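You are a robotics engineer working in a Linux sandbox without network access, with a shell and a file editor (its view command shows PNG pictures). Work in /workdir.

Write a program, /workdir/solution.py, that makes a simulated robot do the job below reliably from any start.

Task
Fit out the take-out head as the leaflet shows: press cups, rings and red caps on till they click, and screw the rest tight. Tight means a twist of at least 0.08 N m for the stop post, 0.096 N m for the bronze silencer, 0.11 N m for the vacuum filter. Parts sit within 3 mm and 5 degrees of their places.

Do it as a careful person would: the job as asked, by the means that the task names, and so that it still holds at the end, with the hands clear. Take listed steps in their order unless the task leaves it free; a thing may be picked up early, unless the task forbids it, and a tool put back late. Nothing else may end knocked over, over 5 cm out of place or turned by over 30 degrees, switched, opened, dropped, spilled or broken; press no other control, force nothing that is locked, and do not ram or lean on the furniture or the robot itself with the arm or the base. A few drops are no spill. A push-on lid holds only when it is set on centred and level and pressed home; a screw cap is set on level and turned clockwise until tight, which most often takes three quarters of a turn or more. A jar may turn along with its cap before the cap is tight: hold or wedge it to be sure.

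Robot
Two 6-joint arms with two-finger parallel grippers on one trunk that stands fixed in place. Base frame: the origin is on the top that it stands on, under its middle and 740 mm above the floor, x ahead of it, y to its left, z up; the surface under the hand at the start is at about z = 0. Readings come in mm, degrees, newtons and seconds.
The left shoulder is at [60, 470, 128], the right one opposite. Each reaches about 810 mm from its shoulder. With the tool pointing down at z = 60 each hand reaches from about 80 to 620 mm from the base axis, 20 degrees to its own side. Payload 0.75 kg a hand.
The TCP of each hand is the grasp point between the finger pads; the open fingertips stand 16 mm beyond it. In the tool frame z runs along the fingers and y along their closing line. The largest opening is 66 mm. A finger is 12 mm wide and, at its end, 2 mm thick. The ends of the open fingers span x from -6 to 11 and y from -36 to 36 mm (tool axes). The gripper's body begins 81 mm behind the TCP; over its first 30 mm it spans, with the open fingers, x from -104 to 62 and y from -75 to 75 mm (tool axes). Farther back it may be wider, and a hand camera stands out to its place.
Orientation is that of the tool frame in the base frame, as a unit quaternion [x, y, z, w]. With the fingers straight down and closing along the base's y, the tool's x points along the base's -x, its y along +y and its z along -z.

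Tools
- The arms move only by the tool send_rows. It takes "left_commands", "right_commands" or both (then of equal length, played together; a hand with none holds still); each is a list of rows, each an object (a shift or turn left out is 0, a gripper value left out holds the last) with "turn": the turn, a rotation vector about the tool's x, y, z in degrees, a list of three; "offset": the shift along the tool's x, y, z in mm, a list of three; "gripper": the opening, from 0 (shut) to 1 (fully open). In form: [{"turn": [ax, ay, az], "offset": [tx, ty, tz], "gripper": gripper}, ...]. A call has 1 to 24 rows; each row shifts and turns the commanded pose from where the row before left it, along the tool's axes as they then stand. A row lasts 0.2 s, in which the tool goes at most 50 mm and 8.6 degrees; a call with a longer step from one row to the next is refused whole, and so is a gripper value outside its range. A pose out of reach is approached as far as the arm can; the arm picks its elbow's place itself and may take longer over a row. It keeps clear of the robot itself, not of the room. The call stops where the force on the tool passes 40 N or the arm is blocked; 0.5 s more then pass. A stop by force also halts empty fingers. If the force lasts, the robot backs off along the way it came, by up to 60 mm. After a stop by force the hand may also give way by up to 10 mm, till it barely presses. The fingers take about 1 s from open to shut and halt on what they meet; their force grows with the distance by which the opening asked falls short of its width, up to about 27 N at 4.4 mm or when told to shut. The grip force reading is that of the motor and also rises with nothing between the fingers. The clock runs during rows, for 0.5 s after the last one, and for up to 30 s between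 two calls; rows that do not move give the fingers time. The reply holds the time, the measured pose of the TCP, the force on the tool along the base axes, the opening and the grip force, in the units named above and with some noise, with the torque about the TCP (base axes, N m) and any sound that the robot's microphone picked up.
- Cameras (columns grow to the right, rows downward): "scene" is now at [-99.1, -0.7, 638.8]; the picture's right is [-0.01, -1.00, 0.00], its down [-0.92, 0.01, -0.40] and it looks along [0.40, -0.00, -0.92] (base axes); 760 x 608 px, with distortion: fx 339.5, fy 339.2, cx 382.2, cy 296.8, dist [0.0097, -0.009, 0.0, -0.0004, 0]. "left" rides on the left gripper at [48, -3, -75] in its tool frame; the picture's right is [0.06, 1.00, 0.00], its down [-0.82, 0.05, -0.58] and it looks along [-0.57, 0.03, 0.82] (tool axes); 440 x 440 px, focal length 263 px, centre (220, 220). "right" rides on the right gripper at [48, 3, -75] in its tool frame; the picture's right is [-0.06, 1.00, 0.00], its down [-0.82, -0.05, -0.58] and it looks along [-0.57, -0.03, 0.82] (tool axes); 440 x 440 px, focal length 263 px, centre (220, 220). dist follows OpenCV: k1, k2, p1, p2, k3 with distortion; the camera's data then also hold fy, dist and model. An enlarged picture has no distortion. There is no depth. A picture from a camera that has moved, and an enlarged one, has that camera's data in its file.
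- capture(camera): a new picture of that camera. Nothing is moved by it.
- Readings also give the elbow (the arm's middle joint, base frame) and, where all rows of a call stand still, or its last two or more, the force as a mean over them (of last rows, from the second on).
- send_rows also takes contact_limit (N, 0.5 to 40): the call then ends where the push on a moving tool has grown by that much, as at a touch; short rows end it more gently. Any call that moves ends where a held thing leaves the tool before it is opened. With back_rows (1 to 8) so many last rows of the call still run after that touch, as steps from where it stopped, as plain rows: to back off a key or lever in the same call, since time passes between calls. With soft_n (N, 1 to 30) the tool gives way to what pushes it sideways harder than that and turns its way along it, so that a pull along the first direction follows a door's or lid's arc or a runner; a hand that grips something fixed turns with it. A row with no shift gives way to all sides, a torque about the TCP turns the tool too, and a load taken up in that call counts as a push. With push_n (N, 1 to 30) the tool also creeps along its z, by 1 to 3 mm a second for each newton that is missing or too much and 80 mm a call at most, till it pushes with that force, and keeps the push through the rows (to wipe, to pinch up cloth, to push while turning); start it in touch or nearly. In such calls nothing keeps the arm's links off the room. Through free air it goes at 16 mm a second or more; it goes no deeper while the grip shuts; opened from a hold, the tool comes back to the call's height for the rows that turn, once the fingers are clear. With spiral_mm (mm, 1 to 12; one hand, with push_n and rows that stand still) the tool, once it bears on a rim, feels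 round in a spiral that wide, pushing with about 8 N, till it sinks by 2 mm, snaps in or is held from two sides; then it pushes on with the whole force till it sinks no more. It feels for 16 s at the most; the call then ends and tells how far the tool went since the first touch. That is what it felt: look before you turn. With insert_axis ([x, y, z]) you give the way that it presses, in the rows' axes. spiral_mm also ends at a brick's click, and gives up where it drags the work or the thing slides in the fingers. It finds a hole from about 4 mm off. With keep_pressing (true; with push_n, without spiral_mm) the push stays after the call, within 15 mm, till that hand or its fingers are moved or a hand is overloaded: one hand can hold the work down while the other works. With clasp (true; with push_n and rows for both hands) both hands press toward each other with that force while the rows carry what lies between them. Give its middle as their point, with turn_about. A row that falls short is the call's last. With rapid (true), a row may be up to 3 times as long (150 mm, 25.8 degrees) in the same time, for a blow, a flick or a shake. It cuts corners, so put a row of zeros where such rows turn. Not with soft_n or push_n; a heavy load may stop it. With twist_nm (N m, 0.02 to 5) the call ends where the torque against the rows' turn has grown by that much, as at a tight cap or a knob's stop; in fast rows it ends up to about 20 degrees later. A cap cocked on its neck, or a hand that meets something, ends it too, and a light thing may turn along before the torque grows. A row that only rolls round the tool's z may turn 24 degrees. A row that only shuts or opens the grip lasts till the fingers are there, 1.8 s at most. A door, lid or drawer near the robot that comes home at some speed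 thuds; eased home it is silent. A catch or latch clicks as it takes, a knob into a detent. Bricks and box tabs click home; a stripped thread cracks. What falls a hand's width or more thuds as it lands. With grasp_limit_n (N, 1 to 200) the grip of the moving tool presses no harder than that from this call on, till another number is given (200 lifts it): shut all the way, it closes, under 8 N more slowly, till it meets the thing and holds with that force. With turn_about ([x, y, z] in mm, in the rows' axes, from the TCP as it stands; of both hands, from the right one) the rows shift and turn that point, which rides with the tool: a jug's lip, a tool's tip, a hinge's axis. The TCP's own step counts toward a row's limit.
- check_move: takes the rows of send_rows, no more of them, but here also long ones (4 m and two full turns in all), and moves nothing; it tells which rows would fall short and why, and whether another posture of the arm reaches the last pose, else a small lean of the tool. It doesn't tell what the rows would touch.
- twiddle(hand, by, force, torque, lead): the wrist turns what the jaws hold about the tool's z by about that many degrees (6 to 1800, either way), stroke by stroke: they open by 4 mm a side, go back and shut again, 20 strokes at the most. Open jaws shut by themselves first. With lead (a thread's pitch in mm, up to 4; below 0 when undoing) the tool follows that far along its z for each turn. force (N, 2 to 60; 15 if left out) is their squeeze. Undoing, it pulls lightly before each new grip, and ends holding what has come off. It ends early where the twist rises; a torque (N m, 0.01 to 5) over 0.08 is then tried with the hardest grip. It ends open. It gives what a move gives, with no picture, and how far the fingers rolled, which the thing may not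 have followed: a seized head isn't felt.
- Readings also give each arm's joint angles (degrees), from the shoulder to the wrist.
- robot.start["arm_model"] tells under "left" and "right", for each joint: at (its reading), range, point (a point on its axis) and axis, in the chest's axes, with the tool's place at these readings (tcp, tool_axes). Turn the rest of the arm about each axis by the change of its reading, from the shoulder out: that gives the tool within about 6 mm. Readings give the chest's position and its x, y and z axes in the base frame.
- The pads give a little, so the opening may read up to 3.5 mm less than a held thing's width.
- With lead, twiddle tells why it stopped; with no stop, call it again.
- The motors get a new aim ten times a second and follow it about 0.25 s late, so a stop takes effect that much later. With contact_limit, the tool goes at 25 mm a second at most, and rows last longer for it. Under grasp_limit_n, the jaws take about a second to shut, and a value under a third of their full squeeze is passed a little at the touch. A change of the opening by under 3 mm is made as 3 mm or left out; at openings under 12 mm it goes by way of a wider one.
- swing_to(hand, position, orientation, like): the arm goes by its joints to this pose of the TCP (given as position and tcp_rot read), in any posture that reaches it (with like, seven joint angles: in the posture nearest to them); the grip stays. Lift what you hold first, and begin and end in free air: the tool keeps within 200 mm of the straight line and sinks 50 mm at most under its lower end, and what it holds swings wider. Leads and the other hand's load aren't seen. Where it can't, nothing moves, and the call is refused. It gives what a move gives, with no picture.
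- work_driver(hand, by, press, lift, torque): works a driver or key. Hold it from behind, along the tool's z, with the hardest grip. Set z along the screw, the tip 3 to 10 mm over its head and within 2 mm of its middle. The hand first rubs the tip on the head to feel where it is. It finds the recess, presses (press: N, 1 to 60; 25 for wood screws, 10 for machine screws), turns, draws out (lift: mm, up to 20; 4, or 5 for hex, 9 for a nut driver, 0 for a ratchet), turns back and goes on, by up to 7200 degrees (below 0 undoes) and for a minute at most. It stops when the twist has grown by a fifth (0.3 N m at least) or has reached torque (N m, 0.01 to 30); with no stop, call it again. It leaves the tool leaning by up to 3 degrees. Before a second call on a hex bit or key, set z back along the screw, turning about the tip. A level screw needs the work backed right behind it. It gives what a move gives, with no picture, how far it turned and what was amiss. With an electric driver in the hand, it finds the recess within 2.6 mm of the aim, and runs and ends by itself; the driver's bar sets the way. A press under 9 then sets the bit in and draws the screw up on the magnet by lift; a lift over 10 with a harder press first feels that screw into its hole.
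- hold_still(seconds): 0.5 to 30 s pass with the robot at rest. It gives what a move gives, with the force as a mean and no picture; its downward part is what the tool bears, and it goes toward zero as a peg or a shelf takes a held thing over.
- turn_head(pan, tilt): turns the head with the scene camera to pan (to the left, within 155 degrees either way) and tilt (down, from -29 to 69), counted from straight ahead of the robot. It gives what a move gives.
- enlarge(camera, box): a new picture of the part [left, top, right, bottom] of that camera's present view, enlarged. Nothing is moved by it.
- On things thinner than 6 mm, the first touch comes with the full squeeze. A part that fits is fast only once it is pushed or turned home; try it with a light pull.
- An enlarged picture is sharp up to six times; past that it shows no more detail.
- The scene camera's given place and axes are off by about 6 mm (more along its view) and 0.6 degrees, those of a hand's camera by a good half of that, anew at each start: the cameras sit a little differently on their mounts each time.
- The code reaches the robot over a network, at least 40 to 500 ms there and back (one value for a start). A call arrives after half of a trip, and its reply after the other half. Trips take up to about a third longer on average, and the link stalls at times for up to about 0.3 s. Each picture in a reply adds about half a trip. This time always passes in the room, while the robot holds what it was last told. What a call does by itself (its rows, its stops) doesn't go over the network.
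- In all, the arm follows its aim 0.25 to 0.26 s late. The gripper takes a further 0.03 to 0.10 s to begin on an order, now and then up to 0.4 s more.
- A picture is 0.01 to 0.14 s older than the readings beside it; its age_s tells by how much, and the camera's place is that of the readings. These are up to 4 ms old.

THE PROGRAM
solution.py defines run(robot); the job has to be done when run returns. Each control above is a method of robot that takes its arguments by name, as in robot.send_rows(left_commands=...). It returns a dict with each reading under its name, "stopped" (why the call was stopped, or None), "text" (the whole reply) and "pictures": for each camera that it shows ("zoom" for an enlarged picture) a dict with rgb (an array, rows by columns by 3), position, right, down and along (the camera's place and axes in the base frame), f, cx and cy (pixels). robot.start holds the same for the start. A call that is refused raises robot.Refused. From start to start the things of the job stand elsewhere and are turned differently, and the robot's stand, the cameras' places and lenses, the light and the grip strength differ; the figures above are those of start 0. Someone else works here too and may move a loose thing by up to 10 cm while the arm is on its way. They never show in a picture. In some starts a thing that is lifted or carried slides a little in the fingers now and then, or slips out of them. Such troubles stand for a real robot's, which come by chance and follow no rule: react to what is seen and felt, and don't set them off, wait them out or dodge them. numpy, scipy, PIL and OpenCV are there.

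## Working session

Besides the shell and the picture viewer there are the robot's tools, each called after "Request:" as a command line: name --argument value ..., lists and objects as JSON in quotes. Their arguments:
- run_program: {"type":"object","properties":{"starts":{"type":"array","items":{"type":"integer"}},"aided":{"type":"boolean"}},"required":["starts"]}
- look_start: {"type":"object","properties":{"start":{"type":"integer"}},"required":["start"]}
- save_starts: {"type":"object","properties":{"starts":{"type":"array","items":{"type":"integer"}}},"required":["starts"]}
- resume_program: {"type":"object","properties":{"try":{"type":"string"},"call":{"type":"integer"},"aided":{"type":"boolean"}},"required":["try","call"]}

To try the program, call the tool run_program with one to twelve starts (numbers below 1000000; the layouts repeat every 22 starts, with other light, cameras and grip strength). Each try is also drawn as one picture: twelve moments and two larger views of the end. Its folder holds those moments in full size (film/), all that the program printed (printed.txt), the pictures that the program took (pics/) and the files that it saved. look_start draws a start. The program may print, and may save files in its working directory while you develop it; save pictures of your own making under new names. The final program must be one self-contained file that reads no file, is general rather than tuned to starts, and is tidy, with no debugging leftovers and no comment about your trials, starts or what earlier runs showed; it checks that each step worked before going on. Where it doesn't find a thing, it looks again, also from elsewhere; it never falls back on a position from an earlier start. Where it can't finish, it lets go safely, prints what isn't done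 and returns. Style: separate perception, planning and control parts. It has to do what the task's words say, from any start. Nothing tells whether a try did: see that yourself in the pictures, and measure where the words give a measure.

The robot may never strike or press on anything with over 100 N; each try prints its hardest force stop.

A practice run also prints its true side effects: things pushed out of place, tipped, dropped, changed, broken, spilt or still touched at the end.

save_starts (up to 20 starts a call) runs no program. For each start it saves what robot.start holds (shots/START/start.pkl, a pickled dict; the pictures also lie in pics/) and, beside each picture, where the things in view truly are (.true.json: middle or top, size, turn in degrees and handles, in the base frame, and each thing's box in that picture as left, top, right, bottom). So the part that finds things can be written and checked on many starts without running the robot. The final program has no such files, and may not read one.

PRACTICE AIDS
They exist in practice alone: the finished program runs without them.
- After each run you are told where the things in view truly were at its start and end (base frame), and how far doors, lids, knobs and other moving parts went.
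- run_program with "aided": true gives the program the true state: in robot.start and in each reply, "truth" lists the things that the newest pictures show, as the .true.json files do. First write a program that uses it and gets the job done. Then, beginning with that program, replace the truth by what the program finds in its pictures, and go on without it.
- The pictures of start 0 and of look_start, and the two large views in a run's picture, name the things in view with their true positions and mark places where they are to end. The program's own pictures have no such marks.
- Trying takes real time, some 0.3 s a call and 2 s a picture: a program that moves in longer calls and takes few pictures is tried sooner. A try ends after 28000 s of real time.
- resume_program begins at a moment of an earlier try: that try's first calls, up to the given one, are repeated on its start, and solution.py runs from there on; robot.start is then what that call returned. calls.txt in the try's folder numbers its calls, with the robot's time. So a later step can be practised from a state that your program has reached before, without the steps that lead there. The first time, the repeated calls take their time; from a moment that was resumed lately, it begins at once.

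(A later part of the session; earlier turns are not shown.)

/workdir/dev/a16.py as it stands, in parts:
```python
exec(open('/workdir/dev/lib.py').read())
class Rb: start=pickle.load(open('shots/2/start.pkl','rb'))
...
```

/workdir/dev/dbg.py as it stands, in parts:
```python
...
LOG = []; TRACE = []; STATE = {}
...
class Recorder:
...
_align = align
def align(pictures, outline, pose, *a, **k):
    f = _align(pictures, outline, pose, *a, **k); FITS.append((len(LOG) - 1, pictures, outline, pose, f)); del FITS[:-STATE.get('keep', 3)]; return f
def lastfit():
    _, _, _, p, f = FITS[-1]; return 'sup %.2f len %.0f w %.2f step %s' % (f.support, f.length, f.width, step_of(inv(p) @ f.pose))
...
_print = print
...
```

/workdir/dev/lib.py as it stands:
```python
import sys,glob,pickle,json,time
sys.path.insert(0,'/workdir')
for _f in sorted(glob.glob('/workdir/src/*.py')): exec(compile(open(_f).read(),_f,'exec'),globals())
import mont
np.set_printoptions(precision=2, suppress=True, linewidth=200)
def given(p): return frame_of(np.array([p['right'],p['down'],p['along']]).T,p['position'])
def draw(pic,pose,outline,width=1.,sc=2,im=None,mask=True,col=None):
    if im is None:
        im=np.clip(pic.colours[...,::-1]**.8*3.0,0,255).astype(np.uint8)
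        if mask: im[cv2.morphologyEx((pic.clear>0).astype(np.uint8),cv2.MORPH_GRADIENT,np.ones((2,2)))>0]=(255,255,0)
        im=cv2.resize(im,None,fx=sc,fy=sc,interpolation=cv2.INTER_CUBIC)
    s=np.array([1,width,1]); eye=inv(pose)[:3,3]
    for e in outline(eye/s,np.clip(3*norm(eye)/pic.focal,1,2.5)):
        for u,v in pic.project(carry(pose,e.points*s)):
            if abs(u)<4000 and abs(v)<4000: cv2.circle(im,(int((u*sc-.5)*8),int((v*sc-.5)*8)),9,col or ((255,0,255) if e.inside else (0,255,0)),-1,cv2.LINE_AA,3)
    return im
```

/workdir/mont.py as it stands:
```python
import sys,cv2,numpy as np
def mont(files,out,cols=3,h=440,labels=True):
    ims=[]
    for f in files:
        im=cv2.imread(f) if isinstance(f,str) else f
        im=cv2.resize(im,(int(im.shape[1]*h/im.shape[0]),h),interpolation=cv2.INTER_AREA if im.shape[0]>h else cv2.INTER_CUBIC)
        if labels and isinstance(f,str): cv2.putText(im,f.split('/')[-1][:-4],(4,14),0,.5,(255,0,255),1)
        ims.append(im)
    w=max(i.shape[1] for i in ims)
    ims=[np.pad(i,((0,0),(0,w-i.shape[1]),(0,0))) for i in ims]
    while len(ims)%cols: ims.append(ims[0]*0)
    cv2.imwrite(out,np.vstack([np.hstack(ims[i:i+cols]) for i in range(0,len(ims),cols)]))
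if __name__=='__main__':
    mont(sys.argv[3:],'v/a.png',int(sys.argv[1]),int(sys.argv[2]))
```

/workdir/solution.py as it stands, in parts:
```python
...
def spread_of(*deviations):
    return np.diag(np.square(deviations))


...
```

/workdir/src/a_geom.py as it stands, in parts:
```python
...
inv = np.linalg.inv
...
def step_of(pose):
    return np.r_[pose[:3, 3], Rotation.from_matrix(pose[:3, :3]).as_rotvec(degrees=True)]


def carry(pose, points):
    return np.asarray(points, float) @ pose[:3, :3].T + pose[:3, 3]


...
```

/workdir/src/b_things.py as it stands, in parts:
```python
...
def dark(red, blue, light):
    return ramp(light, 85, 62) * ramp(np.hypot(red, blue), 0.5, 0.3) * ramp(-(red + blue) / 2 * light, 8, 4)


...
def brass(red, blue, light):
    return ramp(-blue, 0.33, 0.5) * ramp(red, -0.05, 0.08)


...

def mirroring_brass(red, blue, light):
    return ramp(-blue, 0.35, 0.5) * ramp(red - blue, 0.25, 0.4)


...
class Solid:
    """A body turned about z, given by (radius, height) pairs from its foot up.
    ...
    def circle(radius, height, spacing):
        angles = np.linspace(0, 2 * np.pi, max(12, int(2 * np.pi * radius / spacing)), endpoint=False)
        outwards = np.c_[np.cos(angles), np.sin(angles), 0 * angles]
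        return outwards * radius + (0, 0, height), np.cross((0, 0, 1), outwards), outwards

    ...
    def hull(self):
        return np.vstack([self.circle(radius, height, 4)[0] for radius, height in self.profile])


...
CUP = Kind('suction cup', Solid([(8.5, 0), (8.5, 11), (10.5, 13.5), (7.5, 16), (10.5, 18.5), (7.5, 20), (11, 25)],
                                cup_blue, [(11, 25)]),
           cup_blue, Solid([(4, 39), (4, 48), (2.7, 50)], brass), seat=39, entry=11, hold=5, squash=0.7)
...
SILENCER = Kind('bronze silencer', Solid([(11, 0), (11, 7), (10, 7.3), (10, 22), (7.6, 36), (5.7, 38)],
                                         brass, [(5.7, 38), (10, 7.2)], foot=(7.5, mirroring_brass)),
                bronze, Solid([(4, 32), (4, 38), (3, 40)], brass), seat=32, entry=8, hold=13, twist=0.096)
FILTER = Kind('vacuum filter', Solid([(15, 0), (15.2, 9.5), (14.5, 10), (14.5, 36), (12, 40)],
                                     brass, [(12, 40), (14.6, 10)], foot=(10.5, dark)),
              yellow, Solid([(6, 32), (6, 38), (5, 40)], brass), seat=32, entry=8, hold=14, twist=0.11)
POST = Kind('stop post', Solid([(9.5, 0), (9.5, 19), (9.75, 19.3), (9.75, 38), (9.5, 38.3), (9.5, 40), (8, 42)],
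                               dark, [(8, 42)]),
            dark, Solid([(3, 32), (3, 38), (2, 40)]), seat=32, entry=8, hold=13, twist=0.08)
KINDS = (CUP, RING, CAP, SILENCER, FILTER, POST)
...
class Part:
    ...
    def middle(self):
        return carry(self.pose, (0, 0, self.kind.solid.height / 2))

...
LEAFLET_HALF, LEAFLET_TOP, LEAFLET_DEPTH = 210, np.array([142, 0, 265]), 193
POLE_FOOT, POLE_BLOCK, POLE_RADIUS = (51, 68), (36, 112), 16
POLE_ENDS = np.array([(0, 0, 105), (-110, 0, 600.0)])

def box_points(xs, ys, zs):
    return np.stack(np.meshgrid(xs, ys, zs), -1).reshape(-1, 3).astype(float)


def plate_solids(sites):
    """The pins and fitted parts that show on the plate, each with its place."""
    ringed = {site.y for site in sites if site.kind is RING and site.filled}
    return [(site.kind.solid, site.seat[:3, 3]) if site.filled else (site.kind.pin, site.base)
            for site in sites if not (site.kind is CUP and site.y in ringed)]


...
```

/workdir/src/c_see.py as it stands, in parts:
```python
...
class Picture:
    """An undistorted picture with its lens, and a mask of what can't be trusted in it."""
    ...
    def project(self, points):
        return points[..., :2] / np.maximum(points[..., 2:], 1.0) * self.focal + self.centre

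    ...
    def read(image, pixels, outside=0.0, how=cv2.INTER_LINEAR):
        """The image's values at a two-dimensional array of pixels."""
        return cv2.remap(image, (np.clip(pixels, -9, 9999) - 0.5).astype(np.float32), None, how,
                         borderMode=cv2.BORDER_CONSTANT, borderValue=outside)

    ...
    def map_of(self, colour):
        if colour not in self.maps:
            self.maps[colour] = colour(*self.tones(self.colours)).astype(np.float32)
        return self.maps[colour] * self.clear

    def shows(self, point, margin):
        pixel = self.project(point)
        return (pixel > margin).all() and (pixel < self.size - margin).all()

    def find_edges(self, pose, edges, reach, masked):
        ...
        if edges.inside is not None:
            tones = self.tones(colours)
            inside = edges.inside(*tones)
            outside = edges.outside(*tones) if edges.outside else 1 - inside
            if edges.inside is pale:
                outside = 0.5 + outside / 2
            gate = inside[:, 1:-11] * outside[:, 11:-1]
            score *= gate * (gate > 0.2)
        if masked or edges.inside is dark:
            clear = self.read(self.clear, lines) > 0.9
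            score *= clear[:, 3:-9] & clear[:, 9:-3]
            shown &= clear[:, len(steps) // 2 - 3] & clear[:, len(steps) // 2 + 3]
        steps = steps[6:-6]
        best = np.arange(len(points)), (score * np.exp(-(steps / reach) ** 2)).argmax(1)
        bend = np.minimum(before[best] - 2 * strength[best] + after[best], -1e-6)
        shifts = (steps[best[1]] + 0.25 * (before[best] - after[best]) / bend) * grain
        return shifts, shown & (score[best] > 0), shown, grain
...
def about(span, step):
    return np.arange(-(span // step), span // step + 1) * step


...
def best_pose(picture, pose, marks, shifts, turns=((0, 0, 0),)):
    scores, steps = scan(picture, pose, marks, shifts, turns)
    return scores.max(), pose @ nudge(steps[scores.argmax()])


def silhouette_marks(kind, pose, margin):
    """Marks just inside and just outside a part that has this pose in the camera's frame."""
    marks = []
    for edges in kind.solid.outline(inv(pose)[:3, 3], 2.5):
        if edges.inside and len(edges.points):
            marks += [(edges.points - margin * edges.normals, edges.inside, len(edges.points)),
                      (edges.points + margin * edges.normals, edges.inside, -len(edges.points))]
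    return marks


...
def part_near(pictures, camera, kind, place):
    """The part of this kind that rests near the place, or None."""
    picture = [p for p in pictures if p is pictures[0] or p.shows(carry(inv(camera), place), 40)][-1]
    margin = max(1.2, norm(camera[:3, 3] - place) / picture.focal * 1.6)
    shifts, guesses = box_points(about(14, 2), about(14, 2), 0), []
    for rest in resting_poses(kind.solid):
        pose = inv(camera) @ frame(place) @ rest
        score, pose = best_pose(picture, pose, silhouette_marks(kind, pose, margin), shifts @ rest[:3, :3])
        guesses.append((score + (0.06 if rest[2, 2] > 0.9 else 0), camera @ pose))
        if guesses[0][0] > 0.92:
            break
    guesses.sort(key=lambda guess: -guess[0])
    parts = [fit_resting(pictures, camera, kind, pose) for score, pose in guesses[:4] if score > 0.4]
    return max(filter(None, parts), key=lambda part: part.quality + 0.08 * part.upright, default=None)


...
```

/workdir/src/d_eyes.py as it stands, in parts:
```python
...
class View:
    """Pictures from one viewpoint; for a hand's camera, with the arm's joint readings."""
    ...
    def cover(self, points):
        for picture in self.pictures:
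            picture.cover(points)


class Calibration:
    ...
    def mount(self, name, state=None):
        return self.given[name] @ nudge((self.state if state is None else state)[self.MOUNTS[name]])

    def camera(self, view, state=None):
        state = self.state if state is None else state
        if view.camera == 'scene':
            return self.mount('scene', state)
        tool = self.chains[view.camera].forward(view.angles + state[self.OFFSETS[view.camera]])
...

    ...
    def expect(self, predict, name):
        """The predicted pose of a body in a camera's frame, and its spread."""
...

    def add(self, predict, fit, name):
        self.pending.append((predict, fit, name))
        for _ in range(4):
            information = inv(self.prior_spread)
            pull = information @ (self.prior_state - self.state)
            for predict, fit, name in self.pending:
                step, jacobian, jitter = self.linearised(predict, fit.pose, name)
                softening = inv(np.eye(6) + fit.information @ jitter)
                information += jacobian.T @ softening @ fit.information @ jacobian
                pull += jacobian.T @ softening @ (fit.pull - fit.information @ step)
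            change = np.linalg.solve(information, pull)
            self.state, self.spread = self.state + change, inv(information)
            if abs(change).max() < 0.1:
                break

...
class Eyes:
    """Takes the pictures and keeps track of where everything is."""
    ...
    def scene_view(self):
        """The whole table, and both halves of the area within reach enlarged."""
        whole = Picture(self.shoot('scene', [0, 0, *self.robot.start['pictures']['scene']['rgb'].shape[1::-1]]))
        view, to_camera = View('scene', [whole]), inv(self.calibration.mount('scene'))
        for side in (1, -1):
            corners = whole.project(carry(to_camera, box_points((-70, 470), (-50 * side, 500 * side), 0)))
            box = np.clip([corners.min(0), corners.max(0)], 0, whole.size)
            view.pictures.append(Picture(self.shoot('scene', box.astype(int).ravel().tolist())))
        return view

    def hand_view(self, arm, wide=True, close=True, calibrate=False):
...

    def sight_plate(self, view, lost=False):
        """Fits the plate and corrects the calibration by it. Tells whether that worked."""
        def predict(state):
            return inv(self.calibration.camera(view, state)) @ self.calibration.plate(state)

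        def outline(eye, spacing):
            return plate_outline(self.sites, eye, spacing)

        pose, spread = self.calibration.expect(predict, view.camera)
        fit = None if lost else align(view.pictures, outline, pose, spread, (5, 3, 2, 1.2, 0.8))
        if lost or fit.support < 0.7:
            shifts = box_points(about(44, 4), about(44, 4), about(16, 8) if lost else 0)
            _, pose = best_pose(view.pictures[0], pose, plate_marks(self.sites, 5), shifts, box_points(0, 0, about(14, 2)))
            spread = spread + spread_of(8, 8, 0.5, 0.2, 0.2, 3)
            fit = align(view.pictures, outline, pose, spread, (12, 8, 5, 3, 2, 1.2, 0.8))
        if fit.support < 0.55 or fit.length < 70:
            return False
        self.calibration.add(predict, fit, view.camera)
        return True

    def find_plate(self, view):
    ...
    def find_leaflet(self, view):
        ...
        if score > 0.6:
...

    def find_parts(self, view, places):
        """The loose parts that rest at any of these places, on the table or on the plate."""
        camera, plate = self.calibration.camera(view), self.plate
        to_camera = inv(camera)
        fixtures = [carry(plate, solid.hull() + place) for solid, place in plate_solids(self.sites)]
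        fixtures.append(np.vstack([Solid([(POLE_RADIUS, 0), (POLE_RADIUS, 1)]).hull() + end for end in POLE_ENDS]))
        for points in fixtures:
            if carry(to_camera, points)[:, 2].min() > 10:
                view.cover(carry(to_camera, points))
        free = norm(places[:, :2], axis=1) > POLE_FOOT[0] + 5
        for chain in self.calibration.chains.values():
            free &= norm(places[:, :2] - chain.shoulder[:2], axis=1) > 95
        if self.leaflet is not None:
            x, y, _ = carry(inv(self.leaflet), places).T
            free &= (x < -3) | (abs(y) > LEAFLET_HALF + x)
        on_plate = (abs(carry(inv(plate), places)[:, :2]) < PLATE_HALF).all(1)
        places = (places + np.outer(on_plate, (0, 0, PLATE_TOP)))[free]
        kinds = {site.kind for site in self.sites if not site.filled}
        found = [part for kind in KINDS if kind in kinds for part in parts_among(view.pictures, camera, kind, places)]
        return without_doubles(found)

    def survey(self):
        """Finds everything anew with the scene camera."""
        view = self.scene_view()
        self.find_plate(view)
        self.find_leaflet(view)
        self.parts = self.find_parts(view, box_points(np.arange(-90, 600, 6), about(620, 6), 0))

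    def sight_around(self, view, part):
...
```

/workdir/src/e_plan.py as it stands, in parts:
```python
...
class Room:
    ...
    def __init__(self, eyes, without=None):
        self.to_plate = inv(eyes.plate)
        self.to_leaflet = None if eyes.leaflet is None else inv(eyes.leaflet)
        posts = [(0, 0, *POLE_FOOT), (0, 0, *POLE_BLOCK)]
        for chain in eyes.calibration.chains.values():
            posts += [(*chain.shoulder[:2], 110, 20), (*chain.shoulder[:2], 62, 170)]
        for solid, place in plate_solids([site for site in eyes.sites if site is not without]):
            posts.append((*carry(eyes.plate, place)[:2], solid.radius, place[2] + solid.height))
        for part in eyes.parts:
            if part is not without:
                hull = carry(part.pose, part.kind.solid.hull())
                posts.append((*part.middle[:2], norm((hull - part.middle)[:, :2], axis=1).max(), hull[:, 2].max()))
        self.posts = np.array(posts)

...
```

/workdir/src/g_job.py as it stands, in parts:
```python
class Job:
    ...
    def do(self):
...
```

```bash
cd /workdir; cat runs/018_start8/trace.txt; grep -v route runs/018_start20/trace.txt | tail -42;  grep -v route runs/018_start16/trace.txt | tail -22
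```

```text
   #5 sight_plate scene True sup 1.00 len 430 w 1.00 step [ 4.2   1.45 -8.31  0.09 -1.05 -0.31] plate [161.84  68.47  -8.31] 
   #5 survey plate [161.84  68.47  -8.31] leaflet [284.  -0.   2.]
      ring q1.00 [ 162.6 -307.    17.9]
      ring q1.00 [ 227.9 -143.9   17.8]
      ring q1.00 [ 170.4 -241.3   17.9]
      ring q1.00 [ 168.  -179.3   18. ]
      cup q1.00 [192.1 466.7  12.6]
      cup q1.00 [272.1 274.6  12.6]
      cup q1.00 [350.4 311.7  12.5]
      cup q0.97 [100.9 317.1  12.6]
      post q1.00 [ 43.4 163.   20.9]
      post q1.00 [ 11.7 217.9  21. ]
      cap q1.00 [128.4 260.3   9.9]
      cap q1.00 [173.3 252.5   9.9]
      ring(LY 0.1) q0.77 [168.2 -53.4  52.8]
      filter q0.73 [ 52.4 279.2  20.4]
   #5 plan_route n 16 clr 52 to [359. -73. 215.   0.   0.   0.]
   #8 settle miss [ 1.29 -0.69  1.1 ] drift [ 0.19  0.12 -0.36 -0.64  0.14  0.11]
   #10 sight_fingers sup 1.00 len 76 w 1.00 step [ 1.93 -0.86  2.3   0.05  0.09 -0.05]
   #10 sight_plate left True sup 0.98 len 493 w 1.00 step [-0.75 -0.39  4.75 -1.52  0.37 -1.08] plate [165.8   65.53  -8.5 ] [ 1.78 -0.82  1.59 -0.9   0.52  0.69]
   #10 plan_route n 11 clr 84 to [369. -73. 150.  75.   0.   0.]
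   #13 settle miss [0.07 0.84 0.25] drift [ 0.12 -0.1  -0.12 -0.6   0.01  0.53]
   #15 sight_plate left True sup 0.98 len 338 w 1.00 step [-1.63  1.2  -0.23  0.23  0.5  -0.02] plate [166.67  64.01  -8.57] [ 1.91 -0.43  1.09 -1.33  0.62  1.01]
   #15 plan_route n 22 clr 81 to [369. -73. 150. -75.   0.   0.]
   #18 settle miss [-0.01 -1.6  -0.17] drift [ 0.24  0.23 -0.51 -0.69  0.15  0.5 ]
   #20 sight_plate left True sup 0.98 len 369 w 1.00 step [-1.11  0.03  0.3  -0.02  0.03 -0.01] plate [170.13  62.92  -8.81] [ 1.37 -0.01  0.58 -1.34  0.66  0.25]
   #20 plan_route n 12 clr 70 to [219. -73. 150.   0.   0. -25.]
   #23 settle miss [ 0.53  0.79 -1.4 ] drift [ 0.28 -0.19  0.09 -1.   -0.5   0.45]
   #25 sight_plate left True sup 0.94 len 354 w 1.00 step [ 0.05  0.8  -2.37 -0.12  0.84 -0.18] plate [175.87  61.73  -9.18] [ 0.58  0.48 -0.05 -1.41  0.73 -0.92]
   #25 plan_route n 12 clr 74 to [230.   0. 230.   0.   0.   0.]
   #26 plan_route n 20 clr 85 to [470.  77. 215.   0.   0.   0.]
   #29 settle miss [-1.8   0.51  1.  ] drift [ 0.56 -0.15  0.05 -0.79 -0.14  0.63]
   #31 sight_fingers sup 1.00 len 76 w 1.00 step [ 1.12  3.53  3.56  0.04  0.13 -0.37]
   #31 sight_plate right True sup 0.98 len 556 w 1.00 step [ 1.43  2.56 -3.07  2.22  0.15  0.57] plate [174.72  61.4   -9.34] [-0.28  0.18  0.06 -0.28  1.91 -1.6 ]
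   #31 plan_route n 11 clr 53 to [480.  77. 150.  75.   0.   0.]
   #34 settle miss [ 1.95 -0.73 -2.03] drift [ 0.36 -0.03  0.24 -0.91 -0.26  0.46]
   #36 sight_plate right True sup 0.95 len 318 w 1.00 step [ 1.64  0.9   1.24  0.66  0.03 -0.27] plate [174.71  61.53  -9.35] [ 0.16  0.57 -0.52 -0.88  2.5  -1.13]
   #36 plan_route n 22 clr 58 to [480.  77. 150. -75.   0.   0.]
   #39 settle miss [-0.24 -0.21  1.21] drift [ 0.38 -0.25  0.36 -0.9  -0.34  0.35]
   #41 sight_plate right True sup 0.99 len 308 w 1.00 step [-0.83 -0.47 -0.29  0.2  -0.03  0.04] plate [176.7   62.17  -9.08] [-0.16  1.01 -1.27 -0.85  2.94 -1.77]
   #41 plan_route n 12 clr 59 to [330.  77. 150.   0.   0. -25.]
   #44 settle miss [0.72 0.29 1.12] drift [ 0.54 -0.32  0.24 -1.53 -0.3   1.  ]
   #46 sight_plate right True sup 0.88 len 458 w 1.00 step [-0.45  1.1   2.79  0.13 -0.16  0.18] plate [175.4   60.4   -9.18] [-0.11  0.51 -0.48 -0.72  2.63 -1.62]
   #46 plan_route n 16 clr 68 to [230.   0. 230.   0.   0.   0.]
   #50 sight_plate scene True sup 1.00 len 430 w 1.00 step [ 0.06 -0.22  0.09  0.18 -0.13 -0.11] plate [175.07  59.99  -9.16] 
   #50 survey plate [175.07  59.99  -9.16] leaflet [296. -10.  -0.]
      ring q1.00 [ 170.3 -315.5   18.1]
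      ring q1.00 [ 238.2 -153.3   17.8]
      ring q1.00 [ 177.7 -187.8   18. ]
      ring q1.00 [ 179.1 -249.8   18.2]
      cup q1.00 [288.5 264.6  12.6]
      cup q1.00 [211.3 457.6  12.5]
      cup q1.00 [367.3 300.3  12.5]
      silencer q1.00 [  8.1 -77.3  19.2]
      cup q0.97 [118.  309.5  12.7]
      post q1.00 [ 27.4 212.1  20.9]
      post q1.00 [ 58.3 156.6  21. ]
      ring(LY 0.1) q0.80 [  28.3 -607.8   20.5]
      cap q1.00 [144.6 252.4   9.9]
      cap q0.97 [189.4 244.    9.9]
      filter q0.71 [ 69.1 272.5  20.3]
PRINT Not done: suction cup, suction cup, suction cup, suction cup, centring ring, centring ring, centring ring, centring ring, blanking cap, blanking cap, bronze silencer, vacuum filter, stop post, stop post
      ring(LY 0.1) q0.69 [ 26.7 602.7  20.6]
      filter q0.73 [ 62.9 248.   20.4]
      ring(LY -0.0) q0.57 [325.  600.8  19.1]
   #8 settle miss [-0.25 -0.7   3.3 ] drift [ 0.25 -0.22 -0.31 -0.44  0.    0.25]
   #10 sight_fingers sup 1.00 len 76 w 1.00 step [-1.49 -0.71 -2.19  0.01 -0.04  0.18]
   #10 sight_plate left True sup 0.96 len 496 w 1.00 step [ 1.34 -1.28 -3.29 -1.63 -2.8   0.36] plate [151.88 -15.14  15.13] [-0.29  0.36 -0.07  2.91  1.08  1.48]
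   #13 settle miss [0.8  0.56 1.31] drift [ 0.23 -0.38 -0.33 -0.65  0.13  0.15]
   #15 sight_plate left True sup 0.99 len 346 w 1.00 step [-0.72 -0.68 -0.75 -0.27  0.13 -0.09] plate [151.39  -8.67  15.31] [-0.41 -0.76  1.47  2.98  0.94  1.54]
   #18 settle miss [ 0.35  0.35 -0.41] drift [ 0.12 -0.41 -0.2  -0.52  0.05  0.13]
   #20 sight_plate left True sup 0.93 len 380 w 1.00 step [-0.25 -0.63  0.27 -0.07  0.34  0.08] plate [153.71  -8.9   15.15] [-0.57 -0.71  1.42  2.75  0.89  1.23]
   #23 settle miss [0.23 0.26 0.19] drift [ 0.27 -0.51 -0.14 -0.94  0.02  0.72]
   #25 sight_plate left True sup 0.90 len 469 w 1.00 step [ 0.89  1.62 -3.23  0.02  0.42 -0.05] plate [157.45 -12.47  14.8 ] [-0.97  0.21  0.02  2.7   1.45  0.49]
   #29 settle miss [-1.43 -0.83  7.3 ] drift [ 0.28 -1.1   0.12 -0.25 -0.28  0.43]
   #31 sight_fingers sup 0.95 len 72 w 1.00 step [-1.7  -0.65  1.79  0.    0.09 -0.24]
   #31 sight_plate right True sup 1.00 len 426 w 1.00 step [-3.1  -0.37 -1.26 -0.13  2.3   0.74] plate [157.27 -12.5   14.77] [ 1.53 -0.49  0.53 -1.93 -1.21 -1.73]
   #34 settle miss [ 1.12 -0.33  2.23] drift [ 0.16 -1.34  0.03 -0.32 -0.19  0.17]
   #36 sight_plate right True sup 0.99 len 402 w 1.00 step [-0.04 -1.11  0.66  0.08 -0.32 -0.13] plate [159.71 -11.84  15.04] [ 1.23  0.05 -0.21 -1.9  -0.85 -2.31]
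   #39 settle miss [ 0.28  0.38 -1.06] drift [ 0.13 -1.25  0.1  -0.31 -0.4  -0.01]
   #41 sight_plate right True sup 0.98 len 345 w 1.00 step [ 0.87 -0.88 -0.2   0.02 -0.14 -0.04] plate [157.54 -12.3   14.79] [ 1.58 -0.13  0.03 -1.9  -0.94 -1.78]
   #44 settle miss [-0.59 -0.61  1.68] drift [ 0.19 -1.57  0.01 -0.27 -0.06  0.  ]
   #46 sight_plate right True sup 0.93 len 357 w 1.00 step [ 1.41 -1.16 -0.94  0.12  0.52  0.03] plate [161.8  -11.88  15.34] [ 1.03  0.12 -0.29 -1.96 -0.94 -2.87]
   #50 sight_plate scene True sup 0.99 len 428 w 1.00 step [ 0.85 -1.11  0.12 -0.04 -0.12  0.32] plate [161.49 -11.82  15.33] 
   #50 survey plate [161.49 -11.82  15.33] leaflet [296.  70.  -0.]
      ring q1.00 [ 102.3 -331.8   18.5]
      ring q1.00 [ 122.6 -219.7   18.3]
      ring q1.00 [ 257.7 -206.    18. ]
      ring q1.00 [ 241.7 -313.    18.1]
      cup q1.00 [258.  203.1  12.7]
      cup q1.00 [229.2 374.1  12.6]
      cup q1.00 [137.1 276.4  12.8]
      cup q1.00 [294.5 311.6  12.5]
      silencer q1.00 [ 195.4 -227.8   19.3]
      post q1.00 [ 97.3 169.5  21. ]
      post q0.98 [ 29.1 103.1  21.1]
      cap q1.00 [215.4 238.9   9.9]
      cap q1.00 [156.3 207.9  10. ]
      ring(LY 0.0) q0.78 [-103.2 -577.2   19.5]
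      ring(LY 0.0) q0.77 [-17.9 605.5  19.7]
      ring(LY 0.0) q0.75 [478.8 604.7  20. ]
      filter q0.73 [ 72.5 252.3  20.3]
      ring(LY 0.0) q0.59 [ 34.1 605.   20.2]
PRINT Not done: suction cup, suction cup, suction cup, suction cup, centring ring, centring ring, centring ring, centring ring, blanking cap, blanking cap, bronze silencer, vacuum filter, stop post, stop post
   #44 settle miss [-0.44 -0.2  -0.1 ] drift [ 0.64 -0.09  0.08 -1.43 -0.09  1.1 ]
   #46 sight_plate right True sup 0.91 len 482 w 1.00 step [ 3.36 -0.24 -0.65  0.14  0.8   0.27] plate [134.03 -40.3    1.11] [ 0.04  0.1  -0.41 -0.73 -2.19  4.12]
   #50 sight_plate scene True sup 1.00 len 428 w 1.00 step [ 0.17 -0.34 -0.02 -0.03 -0.17  0.11] plate [133.89 -40.3    1.12] 
   #50 survey plate [133.89 -40.3    1.12] leaflet [356.  20.   4.]
      ring q1.00 [ 138.9 -261.4   18. ]
      ring q1.00 [ 280.4 -229.6   17.8]
      ring q1.00 [ 350.6 -339.7   17.9]
      ring q0.98 [ 192.3 -351.7   18. ]
      cup q1.00 [305.1  96.1  12.8]
      cup q1.00 [140.3 172.6  12.9]
      cup q1.00 [223.1 355.6  12.5]
      cup q1.00 [141.9 222.3  12.9]
      silencer q1.00 [  52.6 -255.3   19.6]
      post q1.00 [230.6 114.   21.1]
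      post q1.00 [ 26.4 155.2  21.1]
      cap q1.00 [ 73.4 185.5  10. ]
      cap q1.00 [ 69.5 255.   10. ]
      filter q0.77 [192.4 282.8  20. ]
      ring(LY -0.0) q0.62 [ -93.9 -580.6   19.4]
      ring(LY 0.0) q0.61 [-86.6 -96.8  19.7]
      ring(LY -0.0) q0.57 [506.6 603.8  19.2]
PRINT Not done: suction cup, suction cup, suction cup, suction cup, centring ring, centring ring, centring ring, centring ring, blanking cap, blanking cap, bronze silencer, vacuum filter, stop post, stop post
```

```bash
cd /workdir; cat > dev/replay.py <<'EOF'
exec(open('/workdir/dev/lib.py').read())
exec(open('/workdir/dev/dbg.py').read()); STATE['replay']=True
class Done(Exception): pass
class Replay:
    class Refused(Exception): pass
    def __init__(s,run,upto=10**9): s.L=pickle.load(open(f'/workdir/runs/{run}/log.pkl','rb')); s.start=s.L[0][2]; s.i=0; s.upto=upto
    def __getattr__(s,name):
        def call(**kw):
            s.i+=1
            if s.i>=len(s.L) or s.i>s.upto or s.L[s.i][0]!=name: raise Done((s.i,name))
            return s.L[s.i][2]
        return call
def replay(run,upto=10**9):
    del LOG[:]; del TRACE[:]; j=Job(Recorder(Replay(run,upto)))
    try: j.do()
    except Done as e: _print('replay ends',e)
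    return j
def crop(im,pic,point,half,sc=2):
    u,v=(pic.project(point)*sc).astype(int); im=np.pad(im,((half,half),(half,half),(0,0))); return im[max(v,0):max(v,0)+2*half,max(u,0):max(u,0)+2*half]
EOF
cat > dev/a18.py <<'EOF'
exec(open('/workdir/dev/replay.py').read())
ims=[]
for run in ('018_start8','018_start16','018_start20'):
    j=replay(run,50); E=j.eyes; v=View('scene',[Picture(LOG[i][2]['pictures']['zoom']) for i in (48,49,50)]); cam=E.calibration.camera(v)
    for k in (FILTER,SILENCER,POST,CUP):
        p=[p for p in E.parts if p.kind is k][0]; pose=inv(cam)@p.pose; pic=[q for q in v.pictures if q.shows(pose[:3,3],30)][-1]
        ims.append(crop(draw(pic,pose,k.solid.outline,sc=4),pic,carry(pose,(0,0,15)),140,4))
    pic=v.pictures[1]; ims.append(crop(draw(pic,inv(cam),Solid([(50,0),(50,55)],grey).outline,sc=2),pic,carry(inv(cam),(0,0,50)),200,2))
mont.mont(ims,'v/a.png',5,380)
EOF
python dev/a18.py
```

```text
replay ends (51, 'send_rows')
replay ends (51, 'send_rows')
replay ends (51, 'send_rows')
```

View /workdir/v/a.png

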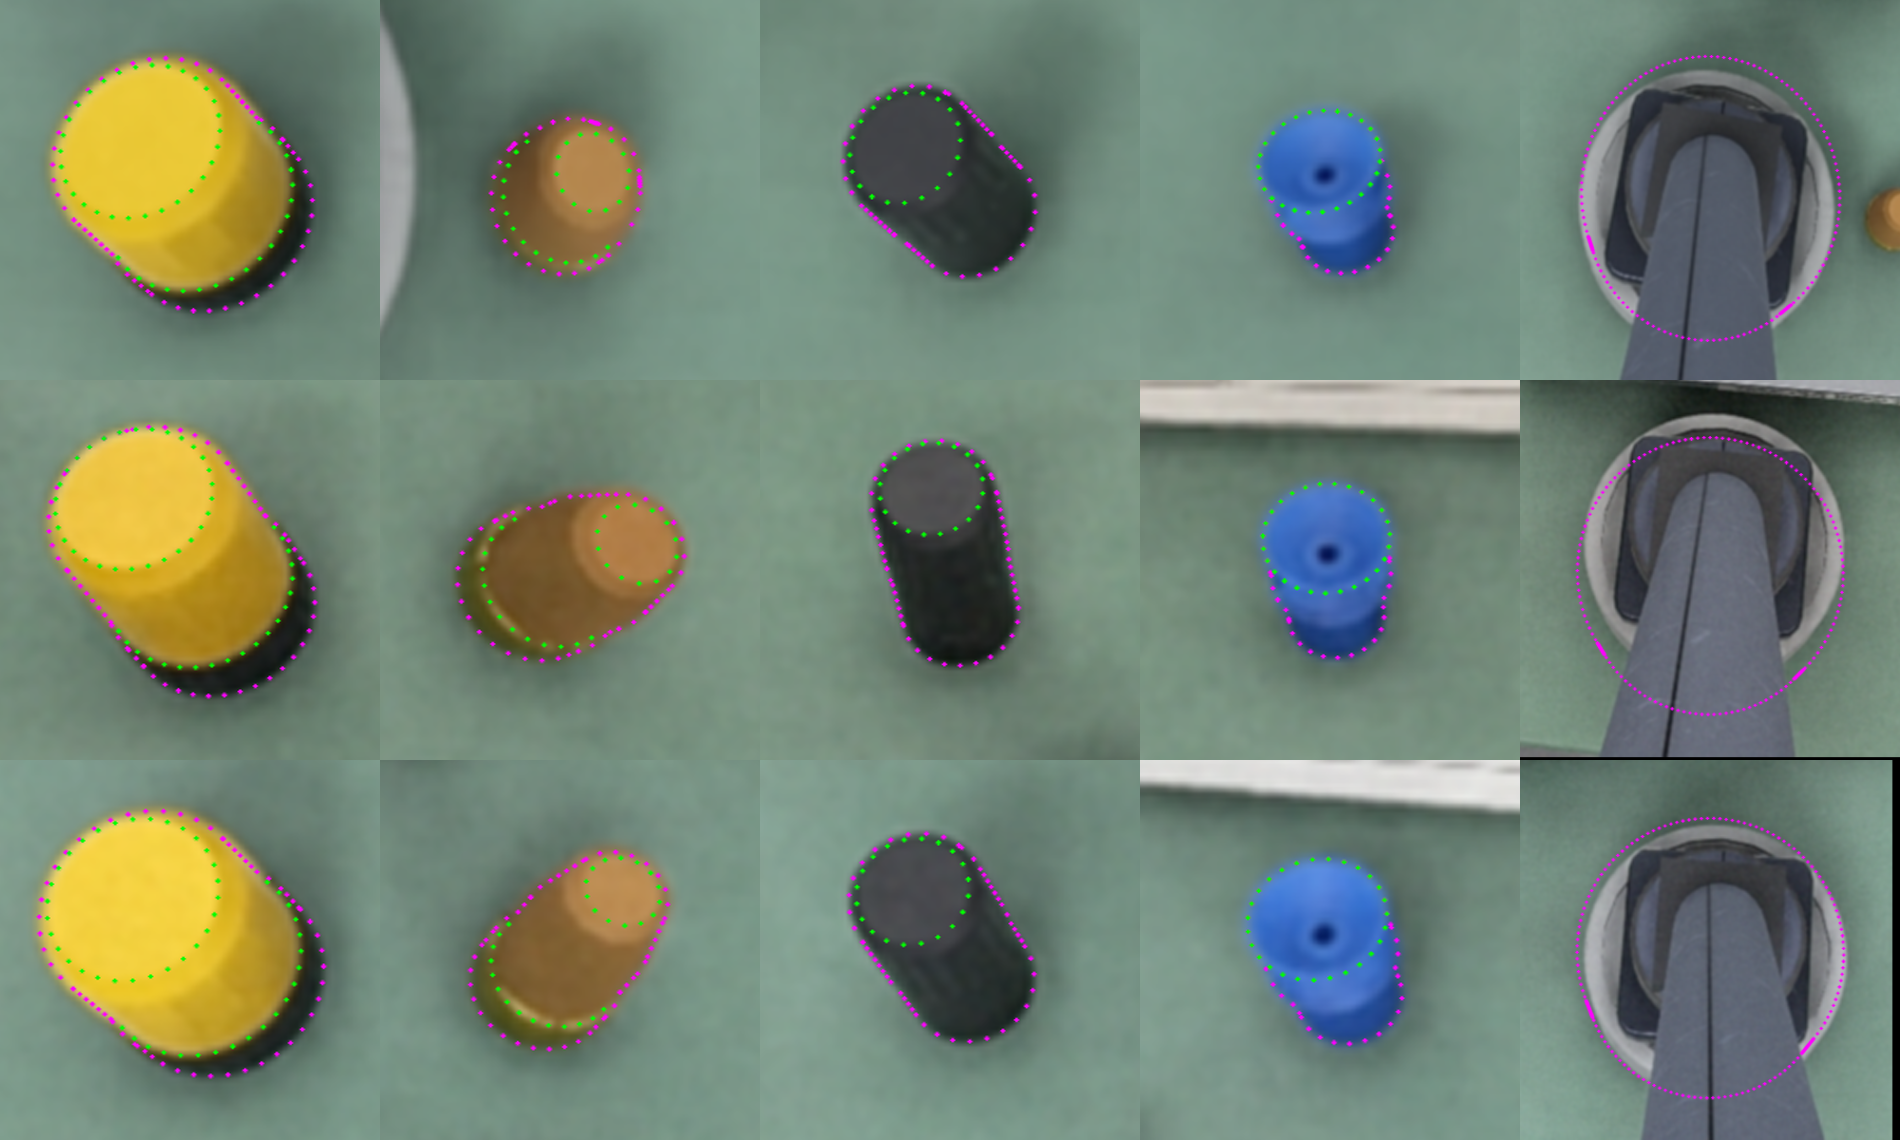

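```bash
cd /workdir; python - <<'EOF'
def sub(f,*pairs):
    s=open(f).read()
    for a,b in pairs:
        assert a in s,(f,a)
        s=s.replace(a,b)
    open(f,'w').write(s)
open('dev/sub.py','w').write('''def sub(f,*pairs):
    s=open('/workdir/'+f).read()
    for a,b in pairs:
        assert s.count(a)==1,(f,s.count(a),a)
        s=s.replace(a,b)
    open('/workdir/'+f,'w').write(s)
def cut(f,a,b,new):
    s=open('/workdir/'+f).read(); i=s.index(a); j=s.index(b,i) if b else len(s)
    open('/workdir/'+f,'w').write(s[:i]+new+s[j:])
''')
sub('src/b_things.py',('''def mirroring_brass(''','''def dark_or_brass(red, blue, light):
    return np.maximum(dark(red, blue, light), brass(red, blue, light))


def mirroring_brass('''),('foot=(10.5, dark)','foot=(10.5, dark_or_brass)'),
('''POLE_FOOT, POLE_BLOCK, POLE_RADIUS = (51, 68), (36, 112), 16
''','''POLE_FOOT = Solid([(49.5, 0), (49.5, 55)], grey)
POLE_BLOCKS, POLE_RADIUS = ((50, 68), (36, 112)), 16   # radius and top of each block
'''))
sub('src/c_see.py',('edges.inside is dark:','edges.inside in (dark, dark_or_brass):'),
('''    return max(filter(None, parts), key=lambda part: part.quality + 0.08 * part.upright, default=None)''',
'''    parts = [part for part in parts if part and part.quality > (0.65 if part.upright else 0.82)]
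    return max(parts, key=lambda part: part.quality + 0.05 * part.upright, default=None)'''))
sub('src/e_plan.py',('posts = [(0, 0, *POLE_FOOT), (0, 0, *POLE_BLOCK)]','posts = [(0, 0, *block) for block in POLE_BLOCKS]'))
sub('src/d_eyes.py',('''        view, to_camera = View('scene', [whole]), inv(self.calibration.mount('scene'))
''','''        view, to_camera = View('scene', [whole]), inv(self.calibration.mount('scene'))
'''),
('''box.astype(int).ravel().tolist())))
''','''box.astype(int).ravel().tolist())))
        view.cover(carry(to_camera, np.vstack([Solid.circle(POLE_RADIUS + 2, 0, 4)[0] + end for end in POLE_ENDS])))
'''),
('''        fixtures = [carry(plate, solid.hull() + place) for solid, place in plate_solids(self.sites)]
        fixtures.append(np.vstack([Solid([(POLE_RADIUS, 0), (POLE_RADIUS, 1)]).hull() + end for end in POLE_ENDS]))
''','''        fixtures = [carry(plate, solid.hull() + place) for solid, place in plate_solids(self.sites)] + [POLE_FOOT.hull()]
'''),('POLE_FOOT[0] + 5','POLE_FOOT.radius + 5'),
('''    def sight_plate(self, view, lost=False):''','''    def sight_pole(self, view):
        """Corrects the scene camera's place by where the foot of the robot's pole shows."""
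        def predict(state):
            return inv(self.calibration.mount('scene', state))

        pose, spread = self.calibration.expect(predict, 'scene')
        _, pose = best_pose(view.pictures[0], pose, silhouette_marks(POLE_FOOT, pose, 3), box_points(about(30, 2), about(30, 2), 0))
        fit = align(view.pictures, POLE_FOOT.outline, pose, spread, (4, 3, 2, 1.5))
        if fit.support > 0.7:
            self.calibration.add(predict, fit, 'scene')

    def sight_plate(self, view, lost=False):'''),
('''        self.find_plate(view)
        self.find_leaflet(view)
        self.parts = self.find_parts(view, box_points(np.arange(-90, 600, 6), about(620, 6), 0))
''','''        if self.leaflet is None:
            self.sight_pole(view)
        self.find_plate(view)
        self.find_leaflet(view)
        found = self.find_parts(view, box_points(np.arange(-70, 600, 6), about(570, 6), 0))
        found.sort(key=lambda part: -part.quality - 0.1 * part.upright)
        self.parts = []
        for kind in KINDS:
            wanted = sum(site.kind is kind and not site.filled for site in self.sites)
            self.parts += [part for part in found if part.kind is kind][:wanted]
'''))
sub('src/c_see.py',('def silhouette_marks(kind, pose, margin):','def silhouette_marks(solid, pose, margin):'),('in kind.solid.outline(inv(pose)[:3, 3], 2.5)','in solid.outline(inv(pose)[:3, 3], 2.5)'),('silhouette_marks(kind, pose, margin), shifts','silhouette_marks(kind.solid, pose, margin), shifts'),("outside a part that","outside a body that"))
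EOF
echo "wrap(Eyes, 'sight_pole', after=lambda r, e, v: lastfit())" >> dev/dbg.py
cat > dev/a18.py <<'EOF'
exec(open('/workdir/dev/replay.py').read())
for run in ('018_start8','018_start16','018_start20'):
    j=replay(run,50); _print('\n'.join([t for t in TRACE if 'pole' in t or 'sight_plate' in t or 'survey' in t][-3:]), [t for t in TRACE if 'pole' in t], j.calibration.state[24:30])
EOF
python dev/a18.py; cat src/*.py dev/dbg.py > solution.py
```

```text
replay ends (51, 'send_rows')
   #46 sight_plate right True sup 0.88 len 460 w 1.00 step [-1.34  1.44  3.59  0.13 -0.4   0.14] plate [177.11  60.22  -9.07] [-0.35  0.55 -0.54 -0.71  2.65 -1.96]
   #50 sight_plate scene True sup 1.00 len 430 w 1.00 step [-0.65 -0.22  0.84  0.03 -0.17 -0.05] plate [178.25  59.79  -9.05] 
   #50 survey plate [178.25  59.79  -9.05] leaflet [302. -10.   0.]
      cup q1.00 [214.  456.9  12.6]
      cup q1.00 [291.4 264.3  12.6]
      cup q1.00 [370.  299.9  12.5]
      cup q0.97 [121.1 309.2  12.6]
      ring q1.00 [ 174.5 -316.7   18.2]
      ring q1.00 [ 242.  -153.8   18.1]
      ring q1.00 [ 181.6 -188.5   18.2]
      ring q1.00 [ 183.2 -250.7   18.3]
      cap q1.00 [147.7 252.2  10. ]
      cap q0.97 [192.6 243.8   9.9]
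      silencer q1.00 [ 11.6 -77.9  19.2]
      filter q1.00 [ 72.2 272.3  20.4]
      post q1.00 [ 61.6 156.4  21. ]
      post q1.00 [ 30.6 211.9  21. ] ['   #5 sight_pole sup 1.00 len 248 w 1.00 step [  2.41   0.33 -15.45   0.11  -0.04  -0.04]'] [  4.86 -18.21  -6.13  -1.19   0.42   0.75]
replay ends (51, 'send_rows')
   #46 sight_plate right True sup 0.91 len 484 w 1.00 step [ 3.41 -0.25 -0.66  0.14  0.81  0.27] plate [134.03 -40.28   1.11] [ 0.04  0.1  -0.42 -0.73 -2.18  4.13]
   #50 sight_plate scene True sup 1.00 len 428 w 1.00 step [ 0.19 -0.32 -0.06 -0.01 -0.16  0.12] plate [133.95 -40.32   1.12] 
   #50 survey plate [133.95 -40.32   1.12] leaflet [356.  20.   4.]
      cup q1.00 [305.1  96.1  12.8]
      cup q1.00 [141.9 222.4  12.9]
      cup q1.00 [140.3 172.6  12.9]
      cup q1.00 [223.1 355.6  12.6]
      ring q1.00 [ 138.9 -261.4   18. ]
      ring q1.00 [ 350.6 -339.6   17.8]
      ring q1.00 [ 280.4 -229.6   17.8]
      ring q0.98 [ 192.4 -351.7   18. ]
      cap q1.00 [ 73.4 185.5  10. ]
      cap q1.00 [ 69.5 255.   10. ]
      silencer q1.00 [  52.7 -255.3   19.6]
      filter q1.00 [192.4 282.8  20.1]
      post q1.00 [ 26.4 155.2  21.1]
      post q1.00 [230.6 114.1  21.1] ['   #5 sight_pole sup 0.00 len 0 w 1.00 step [-0.  0.  0.  0.  0.  0.]'] [  6.23 -19.48  15.25  -1.03  -0.83  -0.59]
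replay ends (51, 'send_rows')
   #46 sight_plate right True sup 0.93 len 357 w 1.00 step [ 1.41 -1.16 -0.94  0.12  0.52  0.03] plate [161.8  -11.88  15.34] [ 1.03  0.12 -0.29 -1.96 -0.94 -2.87]
   #50 sight_plate scene True sup 0.99 len 428 w 1.00 step [ 0.85 -1.11  0.12 -0.04 -0.12  0.32] plate [161.49 -11.82  15.33] 
   #50 survey plate [161.49 -11.82  15.33] leaflet [296.  70.  -0.]
      cup q1.00 [258.  203.1  12.7]
      cup q1.00 [294.5 311.6  12.5]
      cup q1.00 [137.1 276.4  12.8]
      cup q1.00 [229.2 374.1  12.6]
      ring q1.00 [ 102.3 -331.8   18.5]
      ring q1.00 [ 122.6 -219.7   18.3]
      ring q1.00 [ 257.7 -206.    18. ]
      ring q1.00 [ 241.7 -313.    18.1]
      cap q1.00 [156.3 207.9  10. ]
      cap q1.00 [215.4 238.9   9.9]
      silencer q1.00 [ 195.4 -227.8   19.3]
      filter q1.00 [ 72.5 252.3  20.3]
      post q1.00 [ 97.3 169.5  21. ]
      post q0.98 [ 29.1 103.1  21.1] ['   #5 sight_pole sup 0.00 len 0 w 1.00 step [ 0.  0.  0. -0. -0. -0.]'] [ -2.72 -12.34 -12.22  -0.65   0.18  -0.27]
```

```bash
cd /workdir; cat > dev/a19.py <<'EOF'
exec(open('/workdir/dev/replay.py').read())
ims=[]
for run in ('018_start8','018_start16','018_start20'):
    R=Replay(run); R.i=2; E=Eyes(R); v=E.scene_view(); pose=inv(E.calibration.mount('scene'))
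    s,p=best_pose(v.pictures[0], pose, silhouette_marks(POLE_FOOT, pose, 3), box_points(about(30, 2), about(30, 2), 0)); _print(s,step_of(inv(pose)@p))
    pic=v.pictures[1]; ims.append(crop(draw(pic,p,POLE_FOOT.outline,sc=2),pic,carry(pose,(0,0,50)),200,2))
    ims.append(crop(cv2.resize(np.dstack([pic.map_of(c) for c in (grey,green,pale)])*255,None,fx=2,fy=2).astype('uint8'),pic,carry(pose,(0,0,50)),200,2))
mont.mont(ims,'v/a.png',6,330)
EOF
python dev/a19.py
```

```text
0.54218054 [-4.  6.  0.  0. -0. -0.]
0.0 [-30. -30.   0.   0.   0.   0.]
0.0 [-30. -30.   0.  -0.  -0.  -0.]
```

View /workdir/v/a.png

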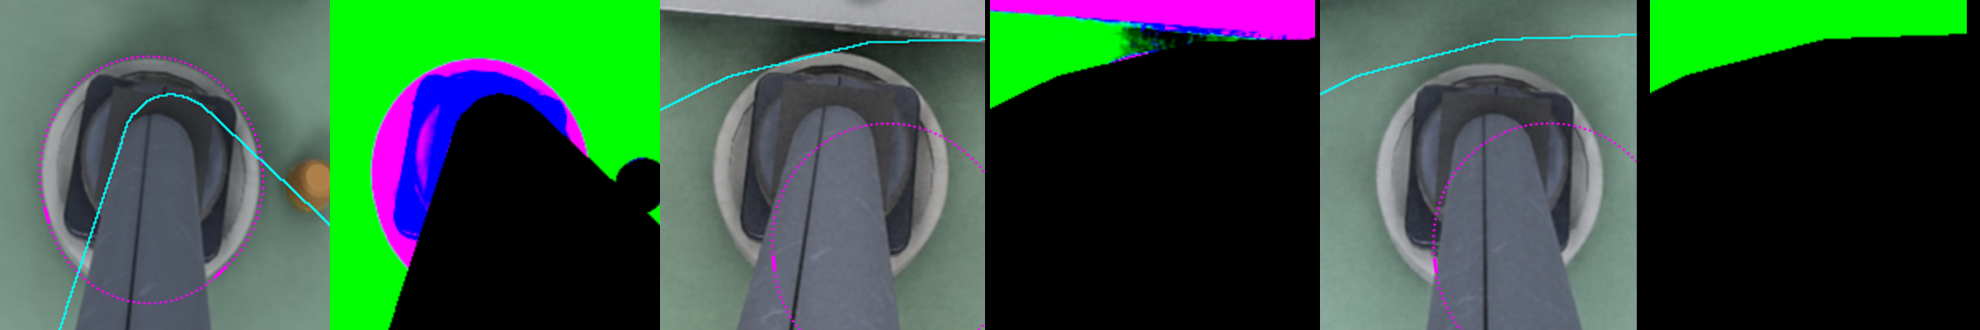

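```bash
cd /workdir; python - <<'EOF'
exec(open('dev/sub.py').read())
sub('src/d_eyes.py',('''        view.cover(carry(to_camera, np.vstack([Solid.circle(POLE_RADIUS + 2, 0, 4)[0] + end for end in POLE_ENDS])))
''',''),
('''        if fit.support > 0.7:
            self.calibration.add(predict, fit, 'scene')''','''        if fit.support > 0.55:
            self.calibration.add(predict, fit, 'scene', doubt=spread_of(1.5, 1, 15, 5, 5, 5))'''),
('''    def add(self, predict, fit, name):
        self.pending.append((predict, fit, name))''','''    def add(self, predict, fit, name, doubt=0):
        """Takes in a fit of a body whose pose in a camera's frame is predicted from the state."""
        self.pending.append((predict, fit, name, doubt))'''),
('for predict, fit, name in self.pending','for predict, fit, name, doubt in self.pending'),
('fit.information @ jitter)','fit.information @ (jitter + doubt))'),
('''            return False
        self.calibration.add(predict, fit, view.camera)''','''            return False
        self.calibration.add(predict, fit, view.camera, spread_of(0.5, 0.5, 2, 0.3, 0.8, 0.1) * (view.camera == 'scene'))'''))
sub('src/b_things.py',("Solid([(49.5, 0), (49.5, 55)], grey)","Solid([(48.5, 0), (48.5, 55)], grey)"))
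EOF
cat > dev/a18.py <<'EOF'
exec(open('/workdir/dev/replay.py').read())
for run in ('018_start8','018_start16','018_start20'):
    j=replay(run,50); T=json.load(open(f'shots/{run[9:]}/pics/000_scene.true.json'))['things']; _print([t for t in TRACE if 'pole' in t], j.calibration.state[:12], j.calibration.state[24:30], j.calibration.state[30:]-[*T[0]['centre'][:2],T[0]['yaw']+90])
    _print(np.array([min([p.middle[:2]-t['centre'][:2] for t in T],key=norm) for p in j.eyes.parts]).T.round(1))
    v=View('scene',[Picture(LOG[i][2]['pictures']['zoom']) for i in (48,49,50)]); pose=inv(j.calibration.mount('scene'))
    f=align(v.pictures,POLE_FOOT.outline,pose,spread_of(5,5,20,.01,.01,.01),(8,4,2,1.5)); _print(lastfit())
EOF
python dev/a18.py; cat src/*.py dev/dbg.py > solution.py
```

```text
replay ends (51, 'send_rows')
['   #5 sight_pole sup 0.86 len 362 w 1.00 step [ 0.72  0.46 -2.92  0.08 -0.3  -0.02]'] [ 0.6   0.69 -0.29 -1.39  0.72 -0.85 -0.22  0.55 -0.55 -0.72  2.67 -1.79] [ 3.54 -5.08 -7.51 -0.24  0.46  0.6 ] [-1.82 -0.86  0.  ]
[[-1.6 -1.1 -1.  -1.3 -2.2 -3.  -3.  -2.3 -1.4 -1.4 -2.1 -1.3 -1.8 -1.8]
 [-0.8 -0.3 -0.6 -0.3 -0.4 -0.6 -0.8 -1.  -0.1 -0.1 -0.4  0.5  0.9  0.8]]
sup 0.86 len 360 w 1.00 step [-4.56  0.43  5.42 -0.   -0.    0.  ]
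replay ends (51, 'send_rows')
['   #5 sight_pole sup 0.84 len 349 w 1.00 step [-1.86 -0.8  15.87 -0.44 -0.39  0.08]'] [ 0.66  0.29  0.12 -1.57 -3.71  1.11  0.16  0.09 -0.4  -0.73 -2.19  4.22] [ 4.06 -7.41 14.12 -0.18 -0.67 -0.66] [ 8.7  -0.08  0.13]
[[ 9.9  8.7 10.2  9.3  9.4 10.3 10.1  9.2  8.7  8.6  9.  10.   9.5  9.7]
 [ 0.3 -0.1 -0.3 -0.4 -1.3 -1.3 -1.2 -1.1 -0.3  0.5 -0.7  0.4  0.  -0.5]]
sup 0.84 len 350 w 1.00 step [ 6.09 -0.13  5.22  0.   -0.   -0.  ]
replay ends (51, 'send_rows')
['   #5 sight_pole sup 0.84 len 352 w 1.00 step [ 0.55 -0.15 -5.96 -0.07  0.02  0.01]'] [-1.55  0.24 -0.03  2.69  1.43  0.41  0.96  0.16 -0.34 -1.97 -0.93 -2.89] [ -1.97  -5.41 -11.39   0.01   0.08  -0.14] [ 0.86 -0.23  0.23]
[[-1.7 -2.5 -3.2 -2.3  4.1  2.8  2.5  3.9 -1.6 -1.1  2.9 -2.1 -0.6 -0.1]
 [ 0.9  2.1  1.7  0.1 -1.2 -0.5  0.4  0.7  0.9  0.6 -0.  -0.2  0.  -0.4]]
sup 0.84 len 350 w 1.00 step [-2.4  -1.24  6.57 -0.   -0.    0.  ]
```

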